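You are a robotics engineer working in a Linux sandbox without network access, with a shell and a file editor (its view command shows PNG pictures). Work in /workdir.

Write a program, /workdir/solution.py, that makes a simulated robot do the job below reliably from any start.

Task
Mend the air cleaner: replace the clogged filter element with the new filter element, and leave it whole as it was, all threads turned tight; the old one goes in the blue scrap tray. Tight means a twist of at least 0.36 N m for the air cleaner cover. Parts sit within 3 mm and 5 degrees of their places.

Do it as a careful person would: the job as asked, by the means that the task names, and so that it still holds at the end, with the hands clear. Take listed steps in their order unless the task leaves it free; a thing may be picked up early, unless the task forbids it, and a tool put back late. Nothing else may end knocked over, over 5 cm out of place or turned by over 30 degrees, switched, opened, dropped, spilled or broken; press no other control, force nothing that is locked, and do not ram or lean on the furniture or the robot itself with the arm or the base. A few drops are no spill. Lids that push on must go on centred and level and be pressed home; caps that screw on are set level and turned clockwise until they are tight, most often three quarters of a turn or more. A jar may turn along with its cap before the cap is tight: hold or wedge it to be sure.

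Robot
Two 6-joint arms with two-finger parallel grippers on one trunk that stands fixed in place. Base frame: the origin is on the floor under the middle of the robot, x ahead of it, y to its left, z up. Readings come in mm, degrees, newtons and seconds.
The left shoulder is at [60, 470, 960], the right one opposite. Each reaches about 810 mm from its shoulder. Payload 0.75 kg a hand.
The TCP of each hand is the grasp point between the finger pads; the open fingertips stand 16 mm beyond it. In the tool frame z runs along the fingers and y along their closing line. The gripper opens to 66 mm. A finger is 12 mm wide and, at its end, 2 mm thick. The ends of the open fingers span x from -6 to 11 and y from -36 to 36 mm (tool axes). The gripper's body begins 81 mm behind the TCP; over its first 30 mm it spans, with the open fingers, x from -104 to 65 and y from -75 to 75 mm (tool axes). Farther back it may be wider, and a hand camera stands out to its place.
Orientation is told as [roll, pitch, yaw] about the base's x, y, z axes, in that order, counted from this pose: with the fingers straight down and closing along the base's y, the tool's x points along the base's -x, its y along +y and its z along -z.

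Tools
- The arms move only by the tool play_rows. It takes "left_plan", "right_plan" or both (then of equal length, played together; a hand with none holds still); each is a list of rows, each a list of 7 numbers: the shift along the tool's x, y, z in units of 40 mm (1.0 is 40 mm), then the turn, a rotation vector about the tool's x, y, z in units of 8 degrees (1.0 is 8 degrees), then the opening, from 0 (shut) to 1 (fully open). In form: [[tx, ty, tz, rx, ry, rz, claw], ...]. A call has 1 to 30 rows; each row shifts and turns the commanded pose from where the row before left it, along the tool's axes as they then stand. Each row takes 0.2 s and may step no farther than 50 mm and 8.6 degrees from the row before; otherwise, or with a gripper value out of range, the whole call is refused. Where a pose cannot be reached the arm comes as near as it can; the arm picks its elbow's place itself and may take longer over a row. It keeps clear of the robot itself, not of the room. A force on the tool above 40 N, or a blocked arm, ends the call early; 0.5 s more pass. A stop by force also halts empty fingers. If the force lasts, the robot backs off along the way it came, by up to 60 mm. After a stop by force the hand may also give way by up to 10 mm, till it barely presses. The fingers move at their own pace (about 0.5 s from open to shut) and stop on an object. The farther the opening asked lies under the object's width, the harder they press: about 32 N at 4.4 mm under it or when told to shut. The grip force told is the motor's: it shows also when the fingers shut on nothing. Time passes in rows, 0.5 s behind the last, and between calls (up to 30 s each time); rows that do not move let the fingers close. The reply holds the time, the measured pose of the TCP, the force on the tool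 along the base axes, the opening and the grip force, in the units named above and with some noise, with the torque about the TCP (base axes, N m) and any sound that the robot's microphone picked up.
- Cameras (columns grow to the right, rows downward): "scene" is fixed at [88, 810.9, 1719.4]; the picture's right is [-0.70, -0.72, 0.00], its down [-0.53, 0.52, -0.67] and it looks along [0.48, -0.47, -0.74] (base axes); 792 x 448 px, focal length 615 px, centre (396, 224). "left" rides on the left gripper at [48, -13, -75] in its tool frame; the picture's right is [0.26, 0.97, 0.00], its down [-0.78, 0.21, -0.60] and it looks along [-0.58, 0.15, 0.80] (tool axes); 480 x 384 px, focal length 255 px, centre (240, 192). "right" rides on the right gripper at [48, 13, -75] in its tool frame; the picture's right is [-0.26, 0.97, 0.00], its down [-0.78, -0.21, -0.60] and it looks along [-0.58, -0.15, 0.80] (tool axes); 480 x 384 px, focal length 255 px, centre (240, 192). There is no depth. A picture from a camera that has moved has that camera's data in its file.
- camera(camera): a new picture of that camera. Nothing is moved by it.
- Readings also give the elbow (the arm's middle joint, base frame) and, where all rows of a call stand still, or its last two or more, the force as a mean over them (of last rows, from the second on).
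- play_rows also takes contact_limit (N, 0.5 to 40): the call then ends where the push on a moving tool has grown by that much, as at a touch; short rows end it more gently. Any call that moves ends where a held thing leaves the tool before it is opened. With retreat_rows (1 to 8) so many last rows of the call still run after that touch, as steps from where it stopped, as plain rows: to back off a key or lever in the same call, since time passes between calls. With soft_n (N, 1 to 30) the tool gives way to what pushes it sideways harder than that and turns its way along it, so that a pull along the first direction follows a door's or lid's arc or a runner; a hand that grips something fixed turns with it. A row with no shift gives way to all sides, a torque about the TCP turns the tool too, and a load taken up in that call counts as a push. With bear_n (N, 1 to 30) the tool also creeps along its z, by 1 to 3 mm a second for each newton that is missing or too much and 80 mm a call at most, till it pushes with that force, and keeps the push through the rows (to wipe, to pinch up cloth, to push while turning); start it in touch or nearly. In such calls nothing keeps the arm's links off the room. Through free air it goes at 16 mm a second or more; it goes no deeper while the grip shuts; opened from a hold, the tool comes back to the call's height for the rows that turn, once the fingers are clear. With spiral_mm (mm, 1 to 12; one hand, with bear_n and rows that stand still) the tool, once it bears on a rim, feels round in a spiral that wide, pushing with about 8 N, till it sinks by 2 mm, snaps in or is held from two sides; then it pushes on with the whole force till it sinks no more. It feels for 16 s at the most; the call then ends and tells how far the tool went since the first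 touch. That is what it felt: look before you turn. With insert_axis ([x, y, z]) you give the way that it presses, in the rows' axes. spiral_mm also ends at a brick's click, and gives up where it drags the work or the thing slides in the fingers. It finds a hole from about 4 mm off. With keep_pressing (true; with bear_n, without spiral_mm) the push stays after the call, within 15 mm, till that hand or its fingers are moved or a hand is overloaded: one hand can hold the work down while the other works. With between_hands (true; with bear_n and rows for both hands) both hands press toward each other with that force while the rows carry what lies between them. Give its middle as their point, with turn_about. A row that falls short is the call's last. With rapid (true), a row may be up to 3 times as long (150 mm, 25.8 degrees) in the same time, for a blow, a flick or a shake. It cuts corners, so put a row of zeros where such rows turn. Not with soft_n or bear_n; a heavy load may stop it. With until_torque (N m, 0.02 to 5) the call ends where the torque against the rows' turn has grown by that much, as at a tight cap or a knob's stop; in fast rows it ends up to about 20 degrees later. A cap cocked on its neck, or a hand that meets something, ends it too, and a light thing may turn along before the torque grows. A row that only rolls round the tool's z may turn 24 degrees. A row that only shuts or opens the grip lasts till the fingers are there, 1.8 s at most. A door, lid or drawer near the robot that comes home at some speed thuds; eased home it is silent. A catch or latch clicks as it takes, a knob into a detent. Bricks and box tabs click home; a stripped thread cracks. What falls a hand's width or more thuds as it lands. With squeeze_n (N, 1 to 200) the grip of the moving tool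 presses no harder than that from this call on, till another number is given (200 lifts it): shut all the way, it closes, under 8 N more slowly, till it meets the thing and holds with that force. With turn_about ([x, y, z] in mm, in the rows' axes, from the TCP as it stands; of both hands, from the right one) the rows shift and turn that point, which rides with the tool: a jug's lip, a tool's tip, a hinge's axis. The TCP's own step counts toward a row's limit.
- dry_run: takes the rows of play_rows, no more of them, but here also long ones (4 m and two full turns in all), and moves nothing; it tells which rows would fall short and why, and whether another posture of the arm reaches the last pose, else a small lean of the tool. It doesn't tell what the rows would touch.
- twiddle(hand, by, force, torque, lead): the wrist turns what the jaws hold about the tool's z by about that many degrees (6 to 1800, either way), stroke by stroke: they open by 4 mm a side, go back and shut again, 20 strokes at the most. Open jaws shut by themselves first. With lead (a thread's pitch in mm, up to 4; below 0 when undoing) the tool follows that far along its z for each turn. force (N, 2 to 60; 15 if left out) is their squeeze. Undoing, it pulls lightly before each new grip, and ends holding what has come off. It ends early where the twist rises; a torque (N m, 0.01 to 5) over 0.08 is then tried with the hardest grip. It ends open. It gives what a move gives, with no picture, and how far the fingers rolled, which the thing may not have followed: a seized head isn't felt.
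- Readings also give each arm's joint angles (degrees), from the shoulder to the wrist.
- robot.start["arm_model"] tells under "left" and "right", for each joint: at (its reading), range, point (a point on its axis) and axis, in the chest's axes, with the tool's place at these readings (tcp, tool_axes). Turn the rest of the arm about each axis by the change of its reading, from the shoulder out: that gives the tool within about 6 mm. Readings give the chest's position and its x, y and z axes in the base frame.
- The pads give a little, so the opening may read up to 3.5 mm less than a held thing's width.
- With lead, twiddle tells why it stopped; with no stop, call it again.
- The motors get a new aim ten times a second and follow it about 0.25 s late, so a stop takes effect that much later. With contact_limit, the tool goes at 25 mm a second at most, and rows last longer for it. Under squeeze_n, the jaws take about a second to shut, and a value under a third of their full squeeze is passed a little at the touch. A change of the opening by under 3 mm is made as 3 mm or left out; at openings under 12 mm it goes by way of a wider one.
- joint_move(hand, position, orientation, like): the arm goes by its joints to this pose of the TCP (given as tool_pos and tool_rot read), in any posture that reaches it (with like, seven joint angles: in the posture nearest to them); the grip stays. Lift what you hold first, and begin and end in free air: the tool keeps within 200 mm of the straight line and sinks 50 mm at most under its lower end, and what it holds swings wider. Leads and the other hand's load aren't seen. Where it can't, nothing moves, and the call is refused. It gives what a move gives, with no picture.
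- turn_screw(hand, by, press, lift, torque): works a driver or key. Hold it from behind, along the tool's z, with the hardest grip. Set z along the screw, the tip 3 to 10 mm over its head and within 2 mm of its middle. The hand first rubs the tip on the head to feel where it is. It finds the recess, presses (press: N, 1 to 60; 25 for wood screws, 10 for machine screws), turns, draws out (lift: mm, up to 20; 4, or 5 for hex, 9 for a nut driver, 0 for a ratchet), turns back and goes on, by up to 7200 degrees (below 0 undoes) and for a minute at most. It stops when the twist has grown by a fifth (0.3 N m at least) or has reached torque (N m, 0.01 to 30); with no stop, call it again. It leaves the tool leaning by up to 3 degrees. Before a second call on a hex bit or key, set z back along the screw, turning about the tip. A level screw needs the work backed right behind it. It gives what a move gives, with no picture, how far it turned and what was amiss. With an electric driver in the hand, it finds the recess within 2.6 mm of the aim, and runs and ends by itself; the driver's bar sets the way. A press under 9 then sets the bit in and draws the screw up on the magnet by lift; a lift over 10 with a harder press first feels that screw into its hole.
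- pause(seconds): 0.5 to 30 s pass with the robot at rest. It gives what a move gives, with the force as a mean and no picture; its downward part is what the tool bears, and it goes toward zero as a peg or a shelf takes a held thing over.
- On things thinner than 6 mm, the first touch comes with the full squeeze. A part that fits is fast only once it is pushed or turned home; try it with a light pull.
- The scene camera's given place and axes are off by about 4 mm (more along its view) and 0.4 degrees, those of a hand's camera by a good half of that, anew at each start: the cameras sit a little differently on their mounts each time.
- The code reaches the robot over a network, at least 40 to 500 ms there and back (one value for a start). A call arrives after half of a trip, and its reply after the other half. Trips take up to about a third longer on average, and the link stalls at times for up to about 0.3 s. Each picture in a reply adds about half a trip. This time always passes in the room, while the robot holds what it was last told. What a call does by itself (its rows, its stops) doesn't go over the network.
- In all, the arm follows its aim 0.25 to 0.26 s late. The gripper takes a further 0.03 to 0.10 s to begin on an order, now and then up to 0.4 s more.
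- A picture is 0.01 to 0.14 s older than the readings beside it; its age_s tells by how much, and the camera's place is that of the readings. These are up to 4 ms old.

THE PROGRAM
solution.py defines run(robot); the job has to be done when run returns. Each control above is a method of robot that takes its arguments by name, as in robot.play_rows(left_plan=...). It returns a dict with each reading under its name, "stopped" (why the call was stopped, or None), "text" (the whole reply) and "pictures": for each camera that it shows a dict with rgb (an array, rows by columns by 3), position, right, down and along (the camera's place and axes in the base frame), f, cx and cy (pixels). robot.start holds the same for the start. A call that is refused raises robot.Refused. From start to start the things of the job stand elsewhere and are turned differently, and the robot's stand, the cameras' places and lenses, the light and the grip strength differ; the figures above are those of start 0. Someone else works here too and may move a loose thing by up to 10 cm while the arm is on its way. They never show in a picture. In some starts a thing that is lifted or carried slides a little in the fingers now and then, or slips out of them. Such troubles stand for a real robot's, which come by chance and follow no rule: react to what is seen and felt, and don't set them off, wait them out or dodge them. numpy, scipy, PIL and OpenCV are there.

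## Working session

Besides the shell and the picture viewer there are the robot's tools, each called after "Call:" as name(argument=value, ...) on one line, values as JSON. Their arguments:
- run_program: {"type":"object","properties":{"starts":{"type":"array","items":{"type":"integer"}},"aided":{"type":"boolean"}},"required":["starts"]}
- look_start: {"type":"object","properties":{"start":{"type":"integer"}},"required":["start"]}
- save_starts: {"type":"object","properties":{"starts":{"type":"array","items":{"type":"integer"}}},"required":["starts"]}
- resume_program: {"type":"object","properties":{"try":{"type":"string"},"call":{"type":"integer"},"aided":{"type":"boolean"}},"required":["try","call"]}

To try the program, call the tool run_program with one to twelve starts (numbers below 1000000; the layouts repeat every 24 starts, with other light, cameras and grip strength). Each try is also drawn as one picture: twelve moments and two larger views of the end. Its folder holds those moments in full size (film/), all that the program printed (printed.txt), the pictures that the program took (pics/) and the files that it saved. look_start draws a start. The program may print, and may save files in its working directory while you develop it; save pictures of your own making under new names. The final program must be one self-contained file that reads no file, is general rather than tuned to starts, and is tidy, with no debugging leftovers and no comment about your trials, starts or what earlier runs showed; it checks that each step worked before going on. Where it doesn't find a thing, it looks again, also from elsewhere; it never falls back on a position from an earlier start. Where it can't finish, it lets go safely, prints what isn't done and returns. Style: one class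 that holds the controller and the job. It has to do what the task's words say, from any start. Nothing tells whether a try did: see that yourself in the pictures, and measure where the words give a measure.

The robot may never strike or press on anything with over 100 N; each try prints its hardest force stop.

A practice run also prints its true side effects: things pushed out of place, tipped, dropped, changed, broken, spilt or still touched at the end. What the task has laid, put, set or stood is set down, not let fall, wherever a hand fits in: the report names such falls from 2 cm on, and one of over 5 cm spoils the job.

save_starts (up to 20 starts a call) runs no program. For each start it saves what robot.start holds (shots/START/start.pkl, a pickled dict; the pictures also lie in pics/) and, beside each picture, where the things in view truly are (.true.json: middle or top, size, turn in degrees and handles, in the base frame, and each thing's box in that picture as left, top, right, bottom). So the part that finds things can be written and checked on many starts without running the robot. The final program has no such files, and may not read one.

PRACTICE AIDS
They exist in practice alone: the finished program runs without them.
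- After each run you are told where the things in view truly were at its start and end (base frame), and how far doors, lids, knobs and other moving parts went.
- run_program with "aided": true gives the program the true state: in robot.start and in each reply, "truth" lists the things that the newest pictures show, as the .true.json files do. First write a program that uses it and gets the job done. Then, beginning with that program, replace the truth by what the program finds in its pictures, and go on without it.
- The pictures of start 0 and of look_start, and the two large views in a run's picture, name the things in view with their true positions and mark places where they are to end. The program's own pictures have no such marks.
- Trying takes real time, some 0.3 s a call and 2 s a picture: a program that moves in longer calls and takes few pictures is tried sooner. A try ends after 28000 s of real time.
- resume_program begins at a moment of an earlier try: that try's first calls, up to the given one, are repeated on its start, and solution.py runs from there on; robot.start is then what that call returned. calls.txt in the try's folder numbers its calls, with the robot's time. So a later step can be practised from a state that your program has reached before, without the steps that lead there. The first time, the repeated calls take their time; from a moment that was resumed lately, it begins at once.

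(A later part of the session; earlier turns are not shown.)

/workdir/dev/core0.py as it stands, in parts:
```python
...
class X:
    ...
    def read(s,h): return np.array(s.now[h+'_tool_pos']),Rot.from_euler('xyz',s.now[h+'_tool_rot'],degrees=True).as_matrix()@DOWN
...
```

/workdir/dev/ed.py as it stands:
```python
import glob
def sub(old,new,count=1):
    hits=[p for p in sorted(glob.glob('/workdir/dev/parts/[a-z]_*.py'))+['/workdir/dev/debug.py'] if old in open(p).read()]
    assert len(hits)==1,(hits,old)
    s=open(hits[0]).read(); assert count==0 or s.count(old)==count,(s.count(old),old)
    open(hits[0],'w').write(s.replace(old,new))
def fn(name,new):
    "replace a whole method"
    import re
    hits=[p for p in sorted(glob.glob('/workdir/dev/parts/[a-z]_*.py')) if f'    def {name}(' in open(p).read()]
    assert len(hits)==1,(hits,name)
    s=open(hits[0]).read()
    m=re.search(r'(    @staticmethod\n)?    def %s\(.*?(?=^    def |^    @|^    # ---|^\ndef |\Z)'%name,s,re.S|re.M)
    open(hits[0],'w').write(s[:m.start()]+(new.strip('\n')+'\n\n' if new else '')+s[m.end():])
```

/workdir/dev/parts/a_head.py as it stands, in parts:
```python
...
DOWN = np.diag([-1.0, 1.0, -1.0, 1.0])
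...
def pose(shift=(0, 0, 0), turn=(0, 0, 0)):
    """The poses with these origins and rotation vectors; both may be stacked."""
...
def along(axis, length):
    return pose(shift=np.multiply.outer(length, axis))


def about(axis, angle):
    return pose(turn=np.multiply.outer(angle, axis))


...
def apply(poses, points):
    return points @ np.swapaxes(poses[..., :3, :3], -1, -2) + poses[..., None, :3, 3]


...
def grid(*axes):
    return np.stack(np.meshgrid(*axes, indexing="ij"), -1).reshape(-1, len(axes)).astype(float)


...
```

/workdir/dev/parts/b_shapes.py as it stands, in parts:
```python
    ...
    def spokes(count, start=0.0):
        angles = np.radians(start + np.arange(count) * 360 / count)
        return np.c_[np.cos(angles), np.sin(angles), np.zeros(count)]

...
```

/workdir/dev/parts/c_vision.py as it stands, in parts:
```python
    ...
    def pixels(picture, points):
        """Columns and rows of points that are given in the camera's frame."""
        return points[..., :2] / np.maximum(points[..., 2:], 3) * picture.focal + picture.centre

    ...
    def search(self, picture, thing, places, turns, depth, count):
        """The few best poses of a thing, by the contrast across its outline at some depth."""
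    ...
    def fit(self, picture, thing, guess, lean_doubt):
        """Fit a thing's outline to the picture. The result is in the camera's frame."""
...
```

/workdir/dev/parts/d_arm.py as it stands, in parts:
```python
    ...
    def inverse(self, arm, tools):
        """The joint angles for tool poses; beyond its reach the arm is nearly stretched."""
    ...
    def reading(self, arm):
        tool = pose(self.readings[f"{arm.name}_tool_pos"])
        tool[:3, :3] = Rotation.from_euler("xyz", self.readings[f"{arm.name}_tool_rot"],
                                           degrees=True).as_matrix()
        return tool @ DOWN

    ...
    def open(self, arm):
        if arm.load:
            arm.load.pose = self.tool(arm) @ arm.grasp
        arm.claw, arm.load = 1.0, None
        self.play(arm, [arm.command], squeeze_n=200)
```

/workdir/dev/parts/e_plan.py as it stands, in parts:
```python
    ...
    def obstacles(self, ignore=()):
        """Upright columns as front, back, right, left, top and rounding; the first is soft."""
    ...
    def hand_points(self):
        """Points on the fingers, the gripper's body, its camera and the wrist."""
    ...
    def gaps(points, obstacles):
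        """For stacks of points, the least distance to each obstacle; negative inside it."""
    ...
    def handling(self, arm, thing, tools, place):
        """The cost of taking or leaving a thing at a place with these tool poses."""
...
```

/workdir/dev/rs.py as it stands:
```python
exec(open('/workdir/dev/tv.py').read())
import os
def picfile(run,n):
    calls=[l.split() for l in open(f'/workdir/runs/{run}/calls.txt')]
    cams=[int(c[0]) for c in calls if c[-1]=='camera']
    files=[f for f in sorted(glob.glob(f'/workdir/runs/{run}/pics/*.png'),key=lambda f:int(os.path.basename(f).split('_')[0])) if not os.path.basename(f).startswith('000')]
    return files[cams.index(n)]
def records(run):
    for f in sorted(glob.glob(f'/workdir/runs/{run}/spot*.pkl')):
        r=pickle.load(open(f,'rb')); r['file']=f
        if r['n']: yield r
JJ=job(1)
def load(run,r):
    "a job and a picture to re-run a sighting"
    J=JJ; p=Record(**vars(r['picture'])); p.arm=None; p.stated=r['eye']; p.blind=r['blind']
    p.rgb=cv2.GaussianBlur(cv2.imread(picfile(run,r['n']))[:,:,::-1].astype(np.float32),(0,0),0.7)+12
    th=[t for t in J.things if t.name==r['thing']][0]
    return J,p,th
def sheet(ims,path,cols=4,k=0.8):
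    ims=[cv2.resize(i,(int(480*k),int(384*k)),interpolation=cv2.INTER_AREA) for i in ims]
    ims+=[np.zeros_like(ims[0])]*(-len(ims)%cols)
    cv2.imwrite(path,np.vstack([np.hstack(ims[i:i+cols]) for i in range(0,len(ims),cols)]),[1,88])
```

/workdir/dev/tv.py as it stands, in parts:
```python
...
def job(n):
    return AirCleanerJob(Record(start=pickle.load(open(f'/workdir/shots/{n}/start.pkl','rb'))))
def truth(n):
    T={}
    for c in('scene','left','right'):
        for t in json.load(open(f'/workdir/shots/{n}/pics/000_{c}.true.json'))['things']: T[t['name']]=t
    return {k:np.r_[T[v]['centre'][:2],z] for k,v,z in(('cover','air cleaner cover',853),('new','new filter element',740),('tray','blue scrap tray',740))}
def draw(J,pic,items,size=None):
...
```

```bash
cd /workdir/runs; r=015_start19; grep -n -E "^(PLAN|STEP|TRAY|LAG|ANCHOR|TOUCH|HOLD|CAL|SEE.*tray)" $r/out.txt | head -70 | cut -c1-250; grep -n -A14 "^LAG" $r/out.txt | head -60 | cut -c1-400
```

```text
5:CAL [414.2 -64.  846.8] left [-0.  -0.1  0.1 -2.2  0.8 -0.6  0.   0.   0.   0.  -0.  -0. ] rms 0.09 max 0.1
8:CAL [411.4 -66.6 846.2] left [-0.  -0.2  0.2 -2.8  0.5  0.3  0.1 -0.1 -0.2  0.   0.   0. ] rms 0.16 max 0.3
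11:CAL [411.8 -69.1 844.1] left [-0.  -0.4  0.3 -2.7  0.1  0.5 -1.2  0.3 -0.   0.  -0.1 -0. ] rms 0.31 max 0.7
14:CAL [412.6 -69.7 845.6] left [-0.  -0.3  0.2 -2.7  0.1  0.5 -1.3  0.6  0.3  0.1 -0.   0. ] rms 0.40 max 0.9
17:CAL [411.7 -68.9 849.3] left [-0.   0.1  0.3 -2.7  0.2  0.5 -1.4  1.2  0.1  0.1 -0.1 -0. ] rms 0.49 max 1.1
20:CAL [411.5 -68.6 848.4] left [ 0.   0.   0.4 -2.7  0.2  0.5 -1.5  1.5 -0.1  0.2 -0.1 -0. ] rms 0.54 max 1.3
24:CAL [425.5 -58.6 850.1] right [-0.3  0.   0.2  1.4 -1.8  0.7 -0.1 -0.2 -0.1 -0.   0.   0. ] rms 0.50 max 1.3
27:CAL [426.8 -57.8 850.2] right [ 0.3 -0.2  0.2  0.2 -2.4  4.1  0.2 -0.9 -0.7  0.1  0.   0.1] rms 0.49 max 1.3
30:CAL [427.  -57.5 850.4] right [ 0.2 -0.2  0.1  0.2 -2.5  3.6  0.4 -1.2 -0.9  0.2  0.1  0.1] rms 0.47 max 1.3
33:CAL [426.2 -58.2 850.2] right [ 0.3 -0.1  0.3  0.2 -2.6  3.5  0.1 -1.4 -1.2  0.2  0.1  0.1] rms 0.46 max 1.3
36:CAL [427.1 -57.7 849.5] right [ 0.2 -0.2  0.   0.2 -2.4  3.3  0.1 -1.8 -1.   0.3  0.2  0.2] rms 0.56 max 1.5
39:CAL [426.9 -57.7 849.9] right [ 0.2 -0.1  0.1  0.2 -2.5  3.2  0.2 -1.8 -1.1  0.3  0.2  0.2] rms 0.56 max 1.7
40:SEE 0 scrap tray [ -38.7  228.1 -118.4] top [-39.  227.3 -88.5] tilt [-0.5 -1.5] yaw 76 m 0.69 s 0.69 n 25 y 0.00 sd [ 1.1  0.7 14.   1.3  1.6  0.9]
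109:HOLD True [ 2.1  2.3 95.9] change [-2.5  2.6  4.3 -3.  -2.7  5.2]
116:HOLD True [ 2.5  3.3 94.9] change [-1.3  1.1 -1.  -1.4 -1.1  2.7]
122:TOUCH 3.9
131:SEE 115 scrap tray [ -34.1  205.3 -111.6] top [-33.5 205.3 -81.6] tilt [ 1.  -0.1] yaw 77 m 1.00 s 0.89 n 32 y 0.00 sd [0.4 0.9 2.4 1.3 1.1 0.7]
132:PLAN clogged element right cost 21.4 lean 38 from [ 0.  0. -2.] to [ -33.5  205.3 -109. ]
156:TRAY False
157:STEP scrap_old_element
160:LAG [ 0.8  4.1 28.3  2.5 -0.9 -0.2] rows 3 joints [64.2, 59.0, 0.0, 38.5, -13.6, 50.1, 19.0] "_width: 56.9\nright_finger_force: 14.4\nright_joint angles: [64.2, 59.0, 0.0, 38.5, -13.6, 50.1, 19.0]\nright_elbow: [185.1, -211.1, 1062.8]\nright join
168:LAG [ 1.   2.9 28.6  2.2 -0.8 -0.2] rows 1 joints [64.3, 56.8, 0.0, 36.9, -12.7, 53.2, 17.7] "_width: 56.9\nright_finger_force: 14.4\nright_joint angles: [64.3, 56.8, 0.0, 36.9, -12.7, 53.2, 17.7]\nright_elbow: [182.9, -214.8, 1074.9]\nright join
170:LAG [ 0.  0.  0.  0. -0.  0.] rows 50 joints [1.9, 32.4, 0.0, 50.0, 9.2, 125.6, -136.8] "out of reach, approached as far as the arm can: row 6 (row 6: joint 5 at its end (1 is at the shoulder); short by 21.0 mm and 6.0 degrees)\nright joints allo
172:STEP scrap_old_element
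174:STEP scrap_old_element
176:STEP scrap_old_element
178:STEP scrap_old_element
180:STEP scrap_old_element
182:STEP scrap_old_element
184:STEP scrap_old_element
186:STEP scrap_old_element
188:STEP scrap_old_element
190:STEP scrap_old_element
192:ANCHOR 159
160:LAG [ 0.8  4.1 28.3  2.5 -0.9 -0.2] rows 3 joints [64.2, 59.0, 0.0, 38.5, -13.6, 50.1, 19.0] "_width: 56.9\nright_finger_force: 14.4\nright_joint angles: [64.2, 59.0, 0.0, 38.5, -13.6, 50.1, 19.0]\nright_elbow: [185.1, -211.1, 1062.8]\nright joints allow a turn about the tool's z of: [150.0, -190.0]\nchest position: [0.1, 0.0, 959.8]\nchest axes: [[1.0, 0.0, 0.0], [0.0, 1.0, 0.0], [0.0, 0.0, 1
161-     [ 64.2  21.6  28.5 -13.7  48.8  19.7]
162-     [ 64.2  22.   28.1 -13.7  49.2  19.7]
163-     [ 64.2  22.3  27.7 -13.7  49.6  19.7]
164-  142 r lift/recover/recover t232 [-33.  203.6  12.6] err [ 0.5 -1.7 -7.8 -0.7  0.3 -0.1] trim [ 1.3  2.3 20.8] j7 22 F [2.2, 3.6, -6.3] Tz 0.06 w 56.9 14.4
165-  143 r lift/recover/recover t233 [-32.  206.6  24.6] err [ 1.5  1.3 -3.  -0.3 -0.1 -0.2] trim [ 0.9  3.5 24. ] j7 22 F [6.7, 12.5, -4.7] Tz 0.0 w 56.9 14.6
166-  144 r lift/recover/recover t234 [-32.5 206.4  31.3] err [ 1.   1.1 -3.4  0.  -0.1 -0.3] trim [-0.2  2.6 24. ] j7 22 F [5.3, 10.2, -6.0] Tz 0.04 w 56.9 14.8
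167-  145 r lift/recover/recover t235 [-33.6 205.9  42.7] err [-0.1  0.7  0.8  0.7 -0.2 -0.1] trim [-0.9  1.9 24. ] j7 22 F [9.7, 22.1, -2.7] Tz -0.04 w 56.9 15.2
168:LAG [ 1.   2.9 28.6  2.2 -0.8 -0.2] rows 1 joints [64.3, 56.8, 0.0, 36.9, -12.7, 53.2, 17.7] "_width: 56.9\nright_finger_force: 14.4\nright_joint angles: [64.3, 56.8, 0.0, 36.9, -12.7, 53.2, 17.7]\nright_elbow: [182.9, -214.8, 1074.9]\nright joints allow a turn about the tool's z of: [150.0, -190.0]\nchest position: [0.1, 0.0, 959.8]\nchest axes: [[1.0, 0.0, 0.0], [0.0, 1.0, 0.0], [0.0, 0.0, 1
169-  146 r lift/recover/recover t236 [-35.4 203.9  44.1] err [-1.8 -1.4 -4.9 -0.3  0.2  0.3] trim [-0.8  1.4 24. ] j7 21 F [2.0, 4.4, -6.4] Tz 0.03 w 56.9 14.4
170:LAG [ 0.  0.  0.  0. -0.  0.] rows 50 joints [1.9, 32.4, 0.0, 50.0, 9.2, 125.6, -136.8] "out of reach, approached as far as the arm can: row 6 (row 6: joint 5 at its end (1 is at the shoulder); short by 21.0 mm and 6.0 degrees)\nright joints allow a turn about the tool's z of: [310.0, -30.0]\nchest position: [0.1, 0.0, 959.8]\nchest axes: [[1.0, 0.0, 0.0], [0.0, 1.0, 0.0], [0.0, 0.0, 1.0]]"
171-  148 r travel/carry/put_aside/recover t245 [  53.7 -369.6  191.8] err [-0. -0. -0.  0. -0.  0.] trim [0. 0. 0.] j7 -134 F [17.3, 1.3, 1.6] Tz -0.08 w 56.7 14.7 right hand out of reach, approached as far as the arm can: row 6 (row 6: joint 5 at its end (1 is at the shoulder); short by 21.0 mm and 6.0 degrees)
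172-STEP scrap_old_element
173-  149 r lift/recover/recover t246 [  52.9 -369.8  192.3] err [-0. -0. -0. -0. -0. -0.] trim [0. 0. 0.] j7 -134 F [14.3, 0.7, 1.0] Tz -0.07 w 56.7 13.8 right hand out of reach, approached as far as the arm can: row 1 (row 1: joint 5 at its end (1 is at the shoulder); short by 6.0 mm and 0.0 degrees)
174-STEP scrap_old_element
175-  150 r lift/recover/recover t247 [  51.2 -369.3  195.7] err [-0. -0. -0.  0. -0.  0.] trim [0. 0. 0.] j7 -134 F [16.7, -0.1, 3.4] Tz 0.04 w 56.7 14.7 right hand out of reach, approached as far as the arm can: row 1 (row 1: joint 5 at its end (1 is at the shoulder); short by 5.0 mm and 0.0 degrees)
176-STEP scrap_old_element
177-  151 r lift/recover/recover t248 [  50.4 -369.2  197.5] err [-0. -0. -0. -0. -0.  0.] trim [0. 0. 0.] j7 -134 F [14.2, 0.9, 1.6] Tz -0.02 w 56.7 14.2 right hand out of reach, approached as far as the arm can: row 1 (row 1: joint 5 at its end (1 is at the shoulder); short by 4.0 mm and 0.0 degrees)
178-STEP scrap_old_element
179-  152 r lift/recover/recover t249 [  49.4 -369.2  198.6] err [-0. -0. -0.  0.  0. -0.] trim [0. 0. 0.] j7 -134 F [9.1, -0.5, -1.5] Tz -0.05 w 56.7 14.7 right hand out of reach, approached as far as the arm can: row 1 (row 1: joint 5 at its end (1 is at the shoulder); short by 5.0 mm and 0.0 degrees)
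180-STEP scrap_old_element
181-  153 r lift/recover/recover t250 [  48.9 -369.5  201.2] err [-0. -0. -0. -0. -0. -0.] trim [0. 0. 0.] j7 -133 F [14.8, 0.1, 2.6] Tz 0.03 w 56.7 13.7 right hand out of reach, approached as far as the arm can: row 1 (row 1: joint 5 at its end (1 is at the shoulder); short by 6.0 mm and 0.0 degrees)
182-STEP scrap_old_element
183-  154 r lift/recover/recover t251 [  47.9 -369.4  203.3] err [-0. -0. -0.  0.  0. -0.] trim [0. 0. 0.] j7 -134 F [14.0, 0.9, 2.4] Tz 0.02 w 56.7 13.9 right hand out of reach, approached as far as the arm can: row 1 (row 1: joint 5 at its end (1 is at the shoulder); short by 5.0 mm and 0.0 degrees)
184-STEP scrap_old_element
```

```bash
cd /workdir/runs; r=015_start12; grep -n -B12 -A12 "passed its limit" $r/out.txt | cut -c1-260
```

```text
307-  281 l lower/lower/put_cover_on t363 [  0.5   0.6 115.6] err [-1.  -0.2  1.4 -0.1 -0.1  0.1] trim [-2.2  0.8 12.3] j7 -88 F [12.0, -15.7, 2.1] Tz -0.05 w 11.2 32.1
308-SEE 282 cover [-1.  -0.8 24.3] top [-0.9 -0.2 90.3] tilt [0.1 0.6] yaw 35 m 1.00 s 0.49 n 50 y 0.00 sd [0.5 0.3 0.5 0.3 0.4 1.2]
309-HOLD True [ 1.4 -0.4 91.2] change [ 0.4 -0.3  0.1  0.3  0.4 -0.2]
310-  283 l lower/lower/put_cover_on t364 [  0.9   1.3 114.4] err [-0.5  0.8  4.2 -0.4 -0.   0.2] trim [-1.6  0.9 12.3] j7 -88 F [3.9, -5.4, -0.5] Tz -0.02 w 11.2 32.1
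311-  284 l settle/lower/lower/put_cover_on t365 [  1.8   0.8 114.4] err [ 0.5  0.3  4.2 -0.6 -0.3 -0. ] trim [-1.2  0.3  9.3] j7 -88 F [6.1, -8.1, 1.3] Tz -0.01 w 11.2 31.6
312-  285 l settle/lower/lower/put_cover_on t366 [  1.    0.5 112.9] err [-0.3  0.   2.7 -0.3 -0.5 -0.1] trim [-1.6  0.1  6.4] j7 -88 F [5.6, -6.4, 1.4] Tz -0.01 w 11.2 31.6
313-  286 l lower/lower/put_cover_on t367 [  0.5   1.  112.8] err [-0.8  0.5  5.6 -0.2 -0.3 -0.2] trim [-1.4  0.1  6.4] j7 -88 F [-3.6, 4.1, -0.9] Tz 0.0 w 11.2 31.8
314-  287 l lower/lower/put_cover_on t368 [  1.1   0.2 112.5] err [-0.2 -0.3  8.3 -0.4 -0.5 -0.1] trim [-0.8 -0.2  6.4] j7 -88 F [1.2, -3.0, 2.5] Tz -0.01 w 11.2 32.3
315-  288 l lower/lower/put_cover_on t369 [  0.8   0.4 108.2] err [-0.5 -0.1  7.  -0.  -0.2 -0.1] trim [-0.6 -0.   6.4] j7 -88 F [-6.0, 8.0, -3.2] Tz 0.02 w 11.2 31.9
316-  289 l lower/lower/put_cover_on t370 [  0.5   0.3 105.6] err [-0.8 -0.2  7.4  0.1  0.1 -0.1] trim [-0.3  0.   6.4] j7 -88 F [-9.0, 11.1, -4.5] Tz 0.02 w 11.2 32.2
317-  290 l lower/lower/put_cover_on t371 [  1.3  -0.3 104.6] err [-0.  -0.8  9.3 -0.1  0.3 -0.1] trim [0.3 0.2 6.4] j7 -88 F [-3.0, 3.3, 1.5] Tz 0.02 w 11.2 32.3
318-  291 l lower/lower/put_cover_on t372 [  2.3  -0.1 100.7] err [ 1.  -0.6  8.5 -0.  -0.  -0.1] trim [0.3 0.7 6.4] j7 -88 F [1.3, -1.9, 1.2] Tz 0.01 w 11.2 32.3
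319:  292 l lower/lower/put_cover_on t373 [ 1.4  0.8 97.1] err [-0. -0. -0. -0.  0.  0.] trim [0. 0. 0.] j7 -88 F [-1.5, 2.2, -0.7] Tz -0.01 w 11.2 31.9 stopped in row 2 (left hand): the force on the tool passed its limit at 40 N (the readings are from after t
320-STEP put_cover_on
321-  293 l lift/recover/recover t374 [  1.    1.2 107.1] err [-0.5  0.4 -2.   0.1  0.2 -0.1] trim [0. 0. 0.] j7 -88 F [-6.7, 8.0, -3.9] Tz 0.07 w 11.2 32.1
322-  294 l lift/recover/recover t375 [  1.1   0.8 120.2] err [-0.4  0.1 -0.9 -0.1  0.1 -0.2] trim [ 0.3 -0.3  0. ] j7 -88 F [-6.8, 9.8, -4.6] Tz -0.02 w 11.2 31.9
323-  295 l lift/recover/recover t376 [  1.3   0.4 135. ] err [-0.1 -0.4  1.9 -0.3 -0.1 -0.2] trim [ 0.6 -0.3  0. ] j7 -88 F [-9.5, 13.9, -4.8] Tz 0.01 w 11.2 31.9
324-  296 l lift/recover/recover t377 [  1.    1.1 147. ] err [-0.5  0.3  1.9 -0.1  0.  -0.1] trim [ 0.7 -0.   0. ] j7 -88 F [-10.1, 13.3, -6.1] Tz -0.02 w 11.2 31.7
325-  297 l lift/recover/recover t378 [  1.4   1.3 159.3] err [-0.   0.6  2.2 -0.1  0.  -0. ] trim [ 1.  -0.2  0. ] j7 -88 F [-10.2, 13.3, -5.8] Tz 0.01 w 11.2 32.1
326-  298 l lift/recover/recover t379 [  2.5   1.5 169.2] err [ 1.1  0.7  0.2  0.1 -0.2  0.3] trim [ 1.  -0.6 -1.6] j7 -88 F [-10.9, 14.0, -7.4] Tz 0.0 w 11.2 32.2
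327-  299 l lift/recover/recover t380 [  2.3   1.7 180.7] err [ 1.5 -0.1 -0.3  0.4  0.   0.3] trim [ 0.3 -1.1 -1.6] j7 -88 F [-9.3, 13.1, -6.6] Tz 0.02 w 11.2 31.3
328-ANCHOR 300
329-  301 l travel/carry/put_aside/recover t387 [-40.6 303.1  35.9] err [-2.7  0.1 -4.3  0.5  1.4  0.2] trim [0. 0. 0.] j7 -1 F [7.2, -3.3, -2.0] Tz -0.01 w 11.2 32.4
330-SEE 302 cover [-43.6 306.  -55.7] top [-42.3 304.2  10.3] tilt [ 1.1 -1.6] yaw -26 m 1.00 s 0.50 n 51 y 0.00 sd [0.4 0.3 0.5 0.3 0.3 0.7]
331-HOLD True [ 1.3  0.2 91.7] change [ 0.2  1.2  0.4 -1.1  0.2  1.8]
```

```bash
cd /workdir; python - <<'E'
exec(open('/workdir/dev/rs.py').read())
s=pickle.load(open('shots/0/start.pkl','rb'))
for h in ('left','right'):
    m=s['arm_model'][h]
    print(h,[ (j['range']) for j in (m['joints'] if 'joints' in m else m)])
E
grep -n -B3 -A1 "^TRAY" runs/015_start19/out.txt | cut -c1-200;  grep -n -B3 -A1 "^HOLD False" runs/015_start22/out.txt | cut -c1-200; grep -n camera runs/015_start19/calls.txt | tail -3;  grep -n camera runs/015_start22/calls.txt | tail -5
```

```text
153-  136 r lift/pick/scrap_old_element t223 [  0.9   2.4 115.7] err [-0.4  1.1 -0.1  0.  -0.   0.2] trim [ 1.1  2.3 16.1] j7 0 F [1.5, 2.6, -5.8] Tz 0.04 w 56.9 14.3
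154-  137 r lift/pick/scrap_old_element t224 [  0.4   2.  127.4] err [-0.9  0.6 -0.4  0.   0.   0.1] trim [ 1.3  1.5 16.1] j7 1 F [1.1, 1.7, -6.0] Tz 0.02 w 56.9 14.3
155-  138 r travel/carry/scrap_old_element t228 [-34.6 207.6   0.7] err [-1.   2.4  1.7 -0.2 -0.3  0.2] trim [0. 0. 0.] j7 23 F [1.0, 0.8, 3.3] Tz -0.04 w 56.9 15.1
156:TRAY False
157-STEP scrap_old_element
170-SEE 145 clogged element none
171-SEE 145 clogged element none
172-SEE 145 clogged element none
173:HOLD False [-0.  0. 46.] change [0. 0. 0. 0. 0. 0.]
174-  146 l slide/lower/lower/set_down t234 [  0.3 249.6  -4.9] err [ 0.8 -2.4  2.1 -0.7 -0.3 -0.2] trim [-1.3  2.9 -2.7] j7 -152 F [1.0, -1.6, 2.7] Tz -0.01 w 56.4 15.3
--
187-SEE 152 clogged element none
188-SEE 152 clogged element none
189-SEE 152 clogged element none
190:HOLD False [-0.  0. 46.] change [0. 0. 0. 0. 0. 0.]
191-  153 l lower/lower/set_down/scrap_old_eleme t241 [ -1.1 252.9 -50.1] err [-0.7  1.  -1.1  0.5  0.   0.2] trim [ 0.4  3.1 -4.2] j7 -154 F [-6.0, 8.6, 3.9] Tz 0.02 w 56.4 15.4
118:118 202.3 s camera
123:123 207.2 s camera
139:139 228.6 s camera
144:144 232.7 s camera
145:145 233.1 s camera
152:152 240.3 s camera
166:166 256.0 s camera
168:168 262.1 s cameraTraceback (most recent call last):
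  File "<stdin>", line 5, in <module>
TypeError: string indices must be integers, not 'str'
```

View /workdir/runs/015_start2/film.png

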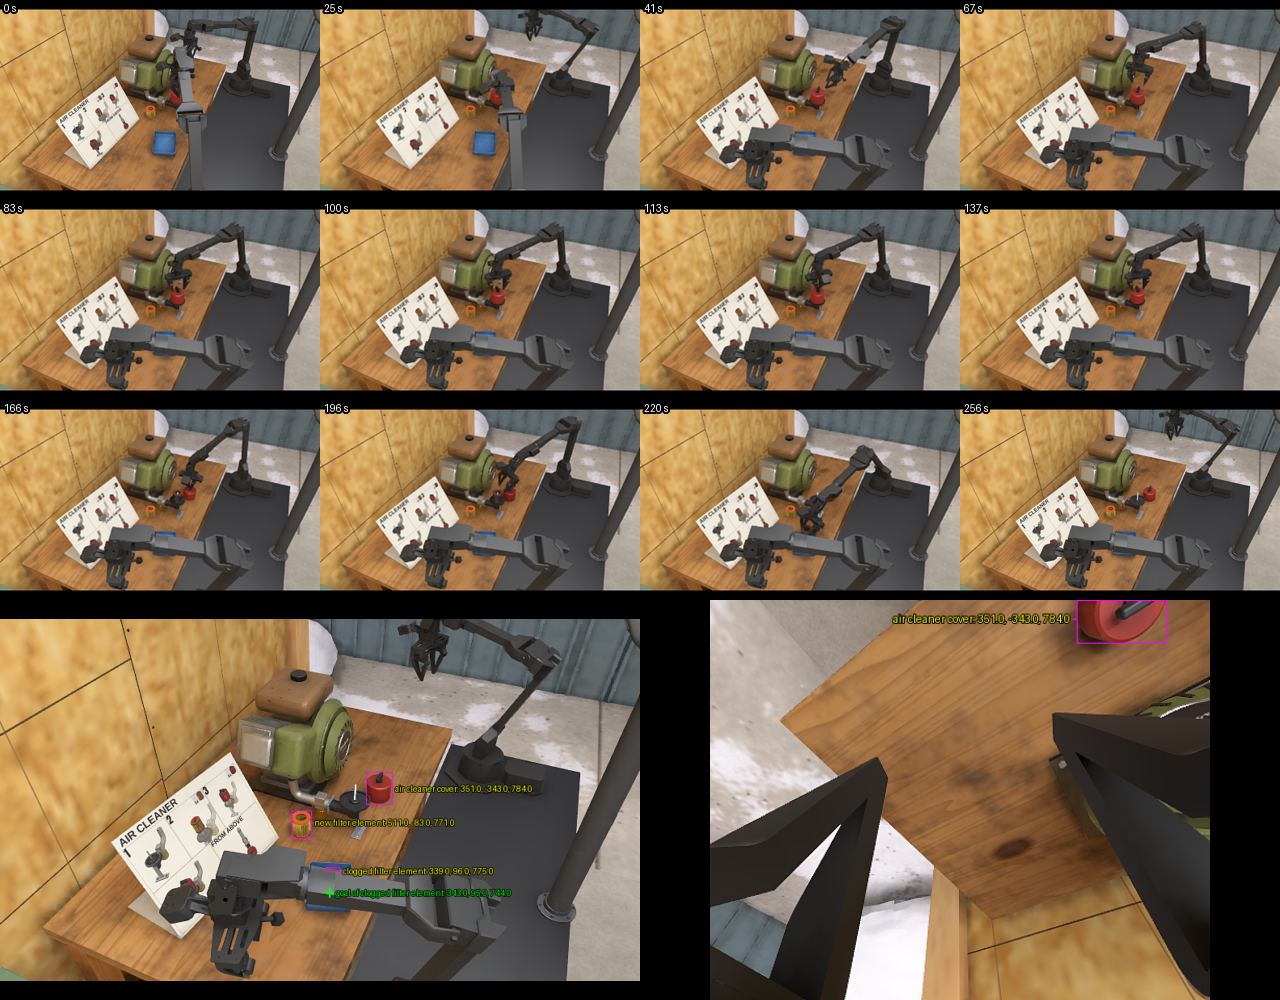

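```bash
cd /workdir; python - <<'E'
exec(open('/workdir/dev/rs.py').read())
s=pickle.load(open('shots/0/start.pkl','rb'))
print(s['arm_model']['left'])
ims=[cv2.imread(picfile(r,n)) for r,n in (('015_start19',139),('015_start22',144),('015_start22',145),('015_start22',152))]
for r in records('015_start22'):
    if r['n']==152:
        J,p,th=load('015_start22',r); a=r['args']; g=J.search(p,th,a[0],a[1],3.0,3)
        fits=[f for f in (J.fit(p,th,x,5) for x in g) if f]
        print(len(g),[(round(f.match,2),round(f.shown,2)) for f in fits])
        if fits and len(ims)<6: ims.append(draw(J,p,[(th,fits[0].seen)]))
sheet(ims,'dev/a.jpg',3,1.0)
E
```

```text
{'at': [49.46, 2.12, 0.01, 76.44, -0.04, 102.24, 49.24], 'range': [[-175.0, 175.0], [-104.0, 70.0], [0.0, 0.0], [2.0, 178.0], [-175.0, 175.0], [-105.0, 126.0], [-175.0, 175.0]], 'point': [[60.0, 470.0, -48.0], [60.0, 470.0, 0.0], [60.0, 470.0, 0.0], [105.9, 416.3, 297.6], [233.3, 267.4, 337.3], [297.0, 192.9, 357.1], [296.1, 194.0, 252.4]], 'axis': [[0.0, 0.0, -1.0], [0.76, 0.6499, 0.0], [0.0, 0.0, 0.0], [0.76, 0.6499, 0.0], [-0.637, 0.7449, -0.1984], [0.7599, 0.6501, 0.0008], [0.0084, -0.011, 0.9999]], 'slides': [False, False, False, False, False, False, False], 'tcp': [295.4, 195.1, 157.4], 'tool_axes': [[-1.0, 0.003, 0.0077], [0.0031, 0.9999, 0.011], [-0.0076, 0.011, -0.9999]]}
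2 [(np.float64(0.28), np.float64(0.27)), (np.float64(0.37), np.float64(0.25))]
0 []
1 [(np.float64(0.28), np.float64(0.26))]
2 [(np.float64(0.29), np.float64(0.24)), (np.float64(0.29), np.float64(0.18))]
2 [(np.float64(0.34), np.float64(0.25)), (np.float64(0.31), np.float64(0.19))]
2 [(np.float64(0.28), np.float64(0.27)), (np.float64(0.37), np.float64(0.25))]
2 [(np.float64(0.31), np.float64(0.23))]
2 [(np.float64(0.28), np.float64(0.22))]
2 [(np.float64(0.24), np.float64(0.15))]
1 []
```

View /workdir/dev/a.jpg

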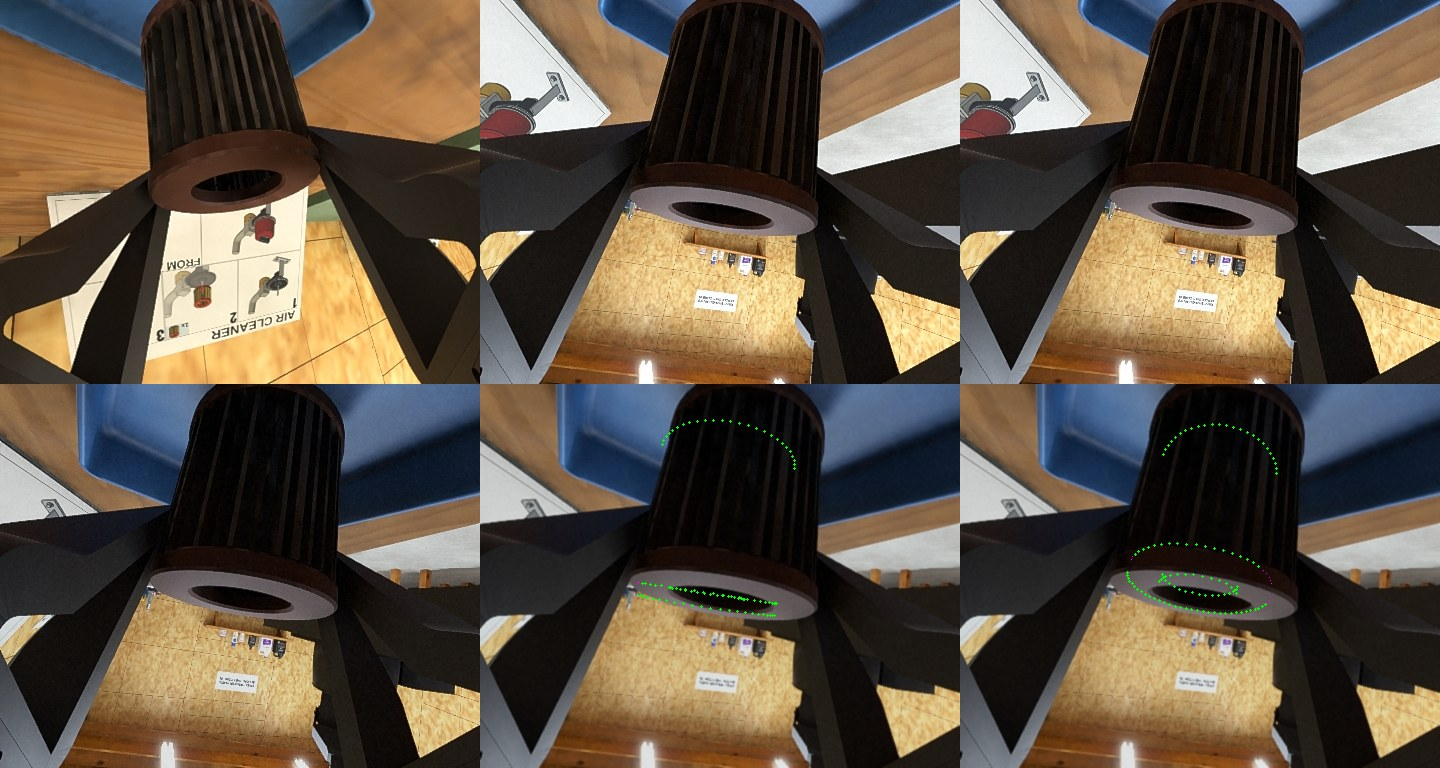

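```bash
cd /workdir; cat dev/tp.py; cat > dev/tq.py <<'E'
exec(open('/workdir/dev/tv.py').read())
def setup(n,d=(0,0,0)):
    J=job(n); T=truth(n); J.seat=T['cover']; J.new.pose=pose(T['new']+d); J.tray.pose=pose(T['tray']); J.old.pose=J.tray.pose
    return J,T
if __name__=='__main__':
  for n in map(int,sys.argv[1:]):
    J,T=setup(n); print(n,'rel',T['new']-J.seat)
    th=J.new
    leans, flips = grid(np.arange(0, 71, 7.5), [0, 180, -180]).T
    grasps = along(Z, th.grip) @ about(-Y, leans) @ DOWN @ about(Z, flips)
    sides = about(Z, np.arange(0, 360, 12))
    for arm in J.arms:
        tools=th.pose@sides[:,None]@grasps
        c=J.handling(arm,th,tools,th.pose)+1000*(J.inverse(arm, tools)[..., 5] * flips < 0)
        for k in np.argsort(c.min(0))[:5]:
            t=tools[c[:,k].argmin(),k]
            print(' ',arm.name,leans[k],flips[k],'cost %.0f'%c[:,k].min(),J.inverse(arm,t),'gaps',J.gaps(apply(t,J.hand_points()),J.obstacles([th])))
E
python dev/tq.py 2 22 0; python - <<'E'
exec(open('/workdir/dev/tv.py').read())
for n in range(24):
    T=truth(n); print(n,T['cover'][:2],'new',(T['new']-T['cover'])[:2],'tray',(T['tray']-T['cover'])[:2])
E
```

```text
exec(open('/workdir/dev/tv.py').read())
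for n in range(int(sys.argv[1]),int(sys.argv[2])):
    J=job(n); T=truth(n); t=time.time()
    J.seat=T['cover']; J.new.pose=pose(T['new']); J.tray.pose=pose(T['tray']); J.cover.pose=pose(J.seat)
    J.near,far=sorted(J.arms,key=lambda a:norm(a.shoulder-J.seat))
    sh=J.robot.start['pictures']; J.pictures=[J.develop(a,sh[a.name]) for a in J.arms]+[J.develop(None,sh['scene'])]
    J.old.pose=pose(J.seat-Z); J.near.load=J.cover; J.near.grasp=inv(along(Z, WING_GRIP) @ DOWN)
    out=[]; J.carry=lambda a,r:out.append(r); J.set_down=lambda *a:None
    J.put_aside(J.near); J.near.load=None; J.cover.pose=out[0]
    p=J.plan_scrapping(); J.old.pose=p.rest
    q=J.plan_fitting(); q2=J.plan_relay(J.new,J.plan_fitting); J.new.pose=q.rest
    c=J.plan_cover()
    f=lambda p:'%s c%.0f l%.0f'%(p.arm.name[0],p.cost,np.degrees(np.arcsin(-p.grasp[0, 2])))
    print(n,J.near.name[0],J.seat[:2],'park',origin(out[0])[:2],'old',f(p),'| new',T['new'][:2],f(q),'| relay',f(q2),origin(q2.rest)[:2],'| cover',f(c),'%.1fs'%(time.time()-t),flush=True)
2 rel [ 141.   77. -113.]
  left 52.5 0.0 cost 20 [-54.9  15.9  42.8  51.8  19.1 -62. ] gaps [  5.7  13.1  97.6  57.8  25.   31.  153.2  22.3  60.3  75.1  42.8]
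  left 45.0 180.0 cost 23 [-54.4  13.8  34.4  27.6  28.7 142.1] gaps [ 14.1   9.  104.9  67.8  27.9  29.7 145.9  22.8  60.8  54.8  17.4]
  left 45.0 -180.0 cost 24 [ -48.5   14.9   36.6  -19.3   25.1 -154.2] gaps [-10.3  20.  128.   79.2  24.   29.7 175.1  44.   75.9  48.5  16. ]
  left 45.0 0.0 cost 32 [-51.5  15.4  37.8   6.4  22.8  -8.3] gaps [-17.6  17.6  95.5  56.1   7.8  33.3 175.4  35.3  71.5  85.   56. ]
  left 52.5 180.0 cost 34 [-54.9  15.9  42.8  51.8  19.1 118. ] gaps [ 16.6  11.7 115.1  69.7  26.9  12.8 145.5  22.2  60.2  54.3   9.6]
  right 45.0 -180.0 cost 23 [ 54.4  13.7  34.2 -46.8  75.9 -74.9] gaps [ 14.1   9.  104.9  67.8  27.9  29.7 145.9  22.8  60.8  54.8  17.4]
  right 37.5 -180.0 cost 29 [ 52.5  15.6  34.6 -39.2  74.1 -79.4] gaps [  3.1   3.   95.4  54.8  19.5  34.5 148.6  22.8  60.8  61.2  23.6]
  right 45.0 0.0 cost 38 [ 54.4  13.7  34.2 -46.8  75.9 105.1] gaps [ -8.2   6.9  86.8  41.8   8.4  33.3 168.2  23.   60.4  85.1  52.5]
  right 30.0 -180.0 cost 39 [ 50.3  16.8  34.  -31.4  73.3 -84.3] gaps [ -7.9   3.7  87.   42.2   8.8  33.1 153.7  22.2  60.2  75.2  38.4]
  right 67.5 0.0 cost 67 [ 58.6  14.3  49.5 -75.1  71.5 121.3] gaps [ 21.6   5.3 106.9  68.4  18.8   8.9 101.8   4.7  42.7  53.3   3.8]
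22 rel [  60. -290. -113.]
  left 0.0 0.0 cost 1000 [-65.7   5.6   8.1   0.   87.6 -65.7] gaps [ 26.  187.  -56.  -34.  175.   30.  175.3 167.4 205.1 441.8 386.4]
  left 0.0 180.0 cost 1000 [-65.7   5.6   8.1  -0.   87.6 114.3] gaps [ 65.  187.  -17.    5.  178.1  30.  139.7 167.5 205.2 441.8 386.4]
  left 0.0 -180.0 cost 1000 [-65.7   5.6   8.1   0.   87.6  -5.7] gaps [ 26.1 168.2 -18.3 -21.7 169.4  30.  146.1 169.2 206.9 433.6 378.3]
  left 7.5 0.0 cost 1000 [-67.2   5.6   8.1   6.9  84.6 -67.7] gaps [ 37.5 187.  -44.5 -22.5 175.1  29.9 166.6 167.5 205.5 440.7 384.3]
  left 7.5 180.0 cost 1000 [-67.2   5.6   8.1   6.9  84.6 112.3] gaps [ 73.4 187.   -8.6  13.4 180.5  30.4 127.6 167.5 205.4 440.7 384.3]
  right 30.0 -180.0 cost 10 [ 27.4  58.5 119.2 -74.8  19.2 -70.7] gaps [ 99.  169.2  17.   39.  192.   33.1  75.5 148.5 186.5 414.  352.7]
  right 45.0 -180.0 cost 12 [ 38.5  50.7 114.4 -78.2  44.1 -37.7] gaps [ 95.1 109.5  13.1  35.1 185.1  29.7  64.9  88.8 126.8 356.8 295.4]
  right 52.5 -180.0 cost 21 [ 42.   44.5 107.3 -70.6  57.2 -32.9] gaps [ 90.8  91.1   8.8  30.8 165.3  12.8  75.5  71.3 109.3 341.3 278.4]
  right 22.5 -180.0 cost 21 [  24.7   58.6  115.1  -42.1   20.  -105.1] gaps [ 86.  169.4   4.   26.  190.5  32.   87.8 148.4 186.4 414.8 355.1]
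  right 67.5 0.0 cost 22 [ 46.2  36.4 104.9 -77.5  70.7 157.2] gaps [ 93.9  88.4  11.9  33.9 165.6   8.9  61.3  63.3 101.3 325.5 271.1]
0 rel [  48. -236. -113.]
  left 52.5 0.0 cost 221 [-48.5  13.2  37.2 -33.3  16.7  39.2] gaps [ 77.5  43.2  -4.5  17.5 118.8  31.  193.7  39.1  35.2 214.6 173.9]
  left 52.5 -180.0 cost 526 [ -48.5   13.2   37.2  -33.3   16.7 -140.8] gaps [ 89.4  29.8   7.4  29.4 118.3  12.8 181.8  17.9  35.2 209.1 146.5]
  left 0.0 0.0 cost 1000 [-51.    6.    8.1   0.   88.  -51. ] gaps [ 38.  133.  -44.  -22.  121.1  30.  263.2 114.3 151.9 312.  260.9]
  left 0.0 180.0 cost 1000 [-51.    6.    8.1  -0.   88.  129. ] gaps [ 77.  133.   -5.   17.  129.1  30.  226.3 113.9 151.4 311.9 260.7]
  left 7.5 180.0 cost 1000 [-52.7   5.9   8.1   6.   83.4 126.9] gaps [ 85.4 133.    3.4  25.4 133.4  30.4 215.  113.1 151.  310.  257.2]
  right 30.0 -180.0 cost 3 [  46.3   30.9   62.6  -33.1   41.4 -111.8] gaps [115.7 133.   33.7  55.7 153.3  33.1 175.6 113.1 151.1 306.6 248.3]
  right 37.5 -180.0 cost 3 [ 49.7  28.1  60.3 -46.   48.2 -89.6] gaps [122.1 118.6  40.1  62.1 153.8  34.5 157.3  98.1 135.9 281.2 219.3]
  right 45.0 -180.0 cost 4 [ 52.7  22.5  52.5 -52.3  60.4 -75.9] gaps [115.7  95.5  33.7  55.7 152.2  29.7 149.6  73.4 111.4 248.9 188.4]
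  right 45.0 0.0 cost 4 [ 49.8  31.7  71.7 -65.4  36.4 100.2] gaps [125.7 133.   43.7  65.7 153.1  33.3 151.8 113.2 151.2 305.6 244.7]
  right 37.5 0.0 cost 5 [ 48.   31.7  67.7 -48.3  37.3  83.2] gaps [108.8 133.   26.8  48.8 143.3  32.1 180.6 113.  151.  306.1 246.4]
0 [470. 140.] new [  48. -236.] tray [-27. 173.]
1 [370.  40.] new [ -82. -220.] tray [ 84. 270.]
2 [ 370. -160.] new [141.  77.] tray [-27. 254.]
3 [420.  40.] new [-36.  72.] tray [-31. 234.]
4 [470.  90.] new [  76. -259.] tray [-22. 274.]
5 [370.  40.] new [ -49. -243.] tray [ 65. 165.]
6 [320.  90.] new [  44. -207.] tray [119. 283.]
7 [370.  90.] new [ -17. -245.] tray [ 30. 145.]
8 [370.  40.] new [ -12. -188.] tray [ 19. 208.]
9 [370.  40.] new [ -94. -214.] tray [ 13. 213.]
10 [370. -10.] new [   3. -233.] tray [  5. 182.]
11 [370.  40.] new [  39. -183.] tray [ 13. 196.]
12 [370.  40.] new [ -50. -204.] tray [ 87. 126.]
13 [370. 140.] new [  23. -310.] tray [-40. 199.]
14 [420.  40.] new [  61. -335.] tray [ -9. 124.]
15 [370.  40.] new [ -49. -242.] tray [ 85. 139.]
16 [370. -10.] new [  59. -132.] tray [ 33. 195.]
17 [420.  90.] new [  26. -121.] tray [-27. 212.]
18 [370.  40.] new [  55. -163.] tray [-14. 275.]
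19 [420. -60.] new [ -89. -166.] tray [-31. 205.]
20 [420. 140.] new [  35. -278.] tray [-30. 170.]
21 [420.  40.] new [  -1. -255.] tray [-39. 172.]
22 [370. -60.] new [  60. -290.] tray [ -5. 251.]
23 [370.  40.] new [ -55. -162.] tray [  3. 216.]
```

```bash
cd /workdir; cat > dev/tg.py <<'E'
exec(open('/workdir/dev/tv.py').read())
ims=[]
for n in range(40):
    J=job(n); p=J.pictures[0]
    for arm in J.arms:
        T=inv(p.stated)@J.reading(arm)
        c=J.pixels(p,apply(T,np.array([[0,0,-90.]])))[0]; d=apply(T,np.array([[0,0,-90.]]))[0,2]
        r=int(150*p.focal/d)
        if c[0]-r<0 or c[1]-r<0 or c[0]+r>792 or c[1]+r>448: continue
        im=(np.clip(np.asarray(J.robot.start['pictures']['scene']['rgb'])/255.,0,1)**0.55*255).astype(np.uint8)[:,:,::-1]
        x0,y0=int(c[0]-r),int(c[1]-r); k=400/(2*r)
        im=cv2.resize(im[y0:y0+2*r,x0:x0+2*r],(400,400),interpolation=cv2.INTER_CUBIC)
        for z,col in((-81,(0,255,0)),(-111,(255,255,0))):
            q=(J.pixels(p,apply(T,np.array([[-104,-75,z],[-104,75,z],[65,75,z],[65,-75,z]],float)))-[x0,y0]+.5)*k
            cv2.polylines(im,[q.round().astype(np.int32)],True,col,1)
        cv2.putText(im,f'{n}{arm.name[0]} {d:.0f}',(5,20),0,.6,(0,255,255),2)
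        ims.append((d,im))
ims=[i for d,i in sorted(ims,key=lambda x:x[0])][:12]
cv2.imwrite('/workdir/dev/a.jpg',np.vstack([np.hstack(ims[i:i+4]) for i in range(0,12,4)]),[1,88])
E
python dev/tg.py
```

```text
(no output)
```

View /workdir/dev/a.jpg

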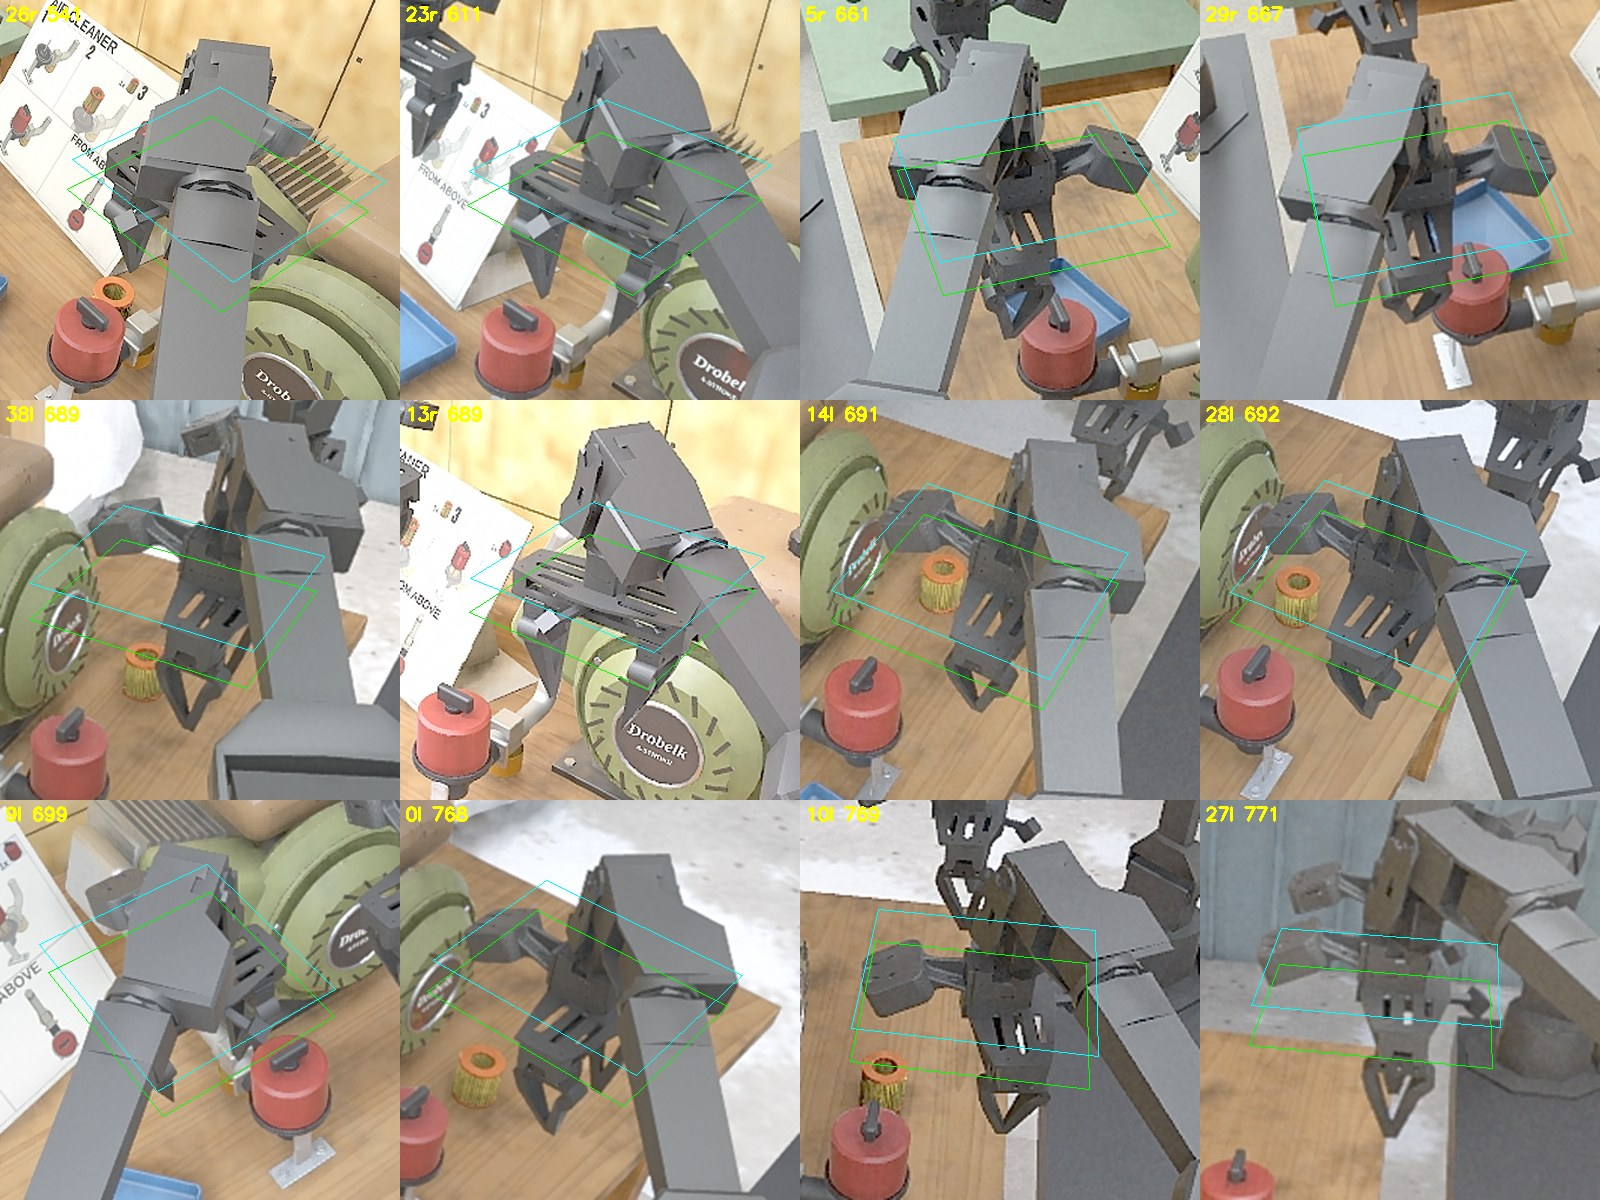

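```bash
cd /workdir/dev; python - <<'E'
from ed import *
fn('hand_points','''
    def hand_points(self):
        """Points on the fingers, their rail, the camera, the bracket opposite and the wrist."""
        fingers = [np.linspace([2, 36 * side, 16], [x, y * side, -78], 6)
                   for side in (-1, 1) for x, y in ((30, 36), (-26, 36), (0, 75))]
        rail = grid([-34, 34], np.linspace(-77, 77, 5), [-78, -115])
        camera = grid([40, 66], [-30, 0, 30], [-60, -90])
        bracket = [grid([x], [-27, 27], [z])
                   for x, z in ((-104, -92), (-118, -122), (-65, -102), (-80, -148))]
        wrist = [50 * self.spokes(6) - Z * depth for depth in (170, 230)]
        return np.concatenate([*fingers, rail, camera, *bracket, *wrist])
''')
E
python - <<'E'
s=open('/workdir/dev/tg.py').read()
s=s.replace("""        for z,col in((-81,(0,255,0)),(-111,(255,255,0))):
            q=(J.pixels(p,apply(T,np.array([[-104,-75,z],[-104,75,z],[65,75,z],[65,-75,z]],float)))-[x0,y0]+.5)*k
            cv2.polylines(im,[q.round().astype(np.int32)],True,col,1)
""","""        P=J.hand_points()
        for a,b,col in((0,36,(0,255,0)),(36,56,(255,255,0)),(56,68,(255,0,255)),(68,76,(0,0,255)),(76,88,(0,200,255))):
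            q=(J.pixels(p,apply(T,P[a:b]))-[x0,y0]+.5)*k
            cv2.polylines(im,[cv2.convexHull(q.round().astype(np.int32))],True,col,1)
""").replace("sorted(ims,key=lambda x:x[0])][:12]","sorted(ims,key=lambda x:x[0])][2:]; ims=[ims[i] for i in (0,1,2,3,4,7,8,9,10,11,12,13)]")
open('/workdir/dev/tg.py','w').write(s)
E
python tg.py
```

```text
(no output)
```

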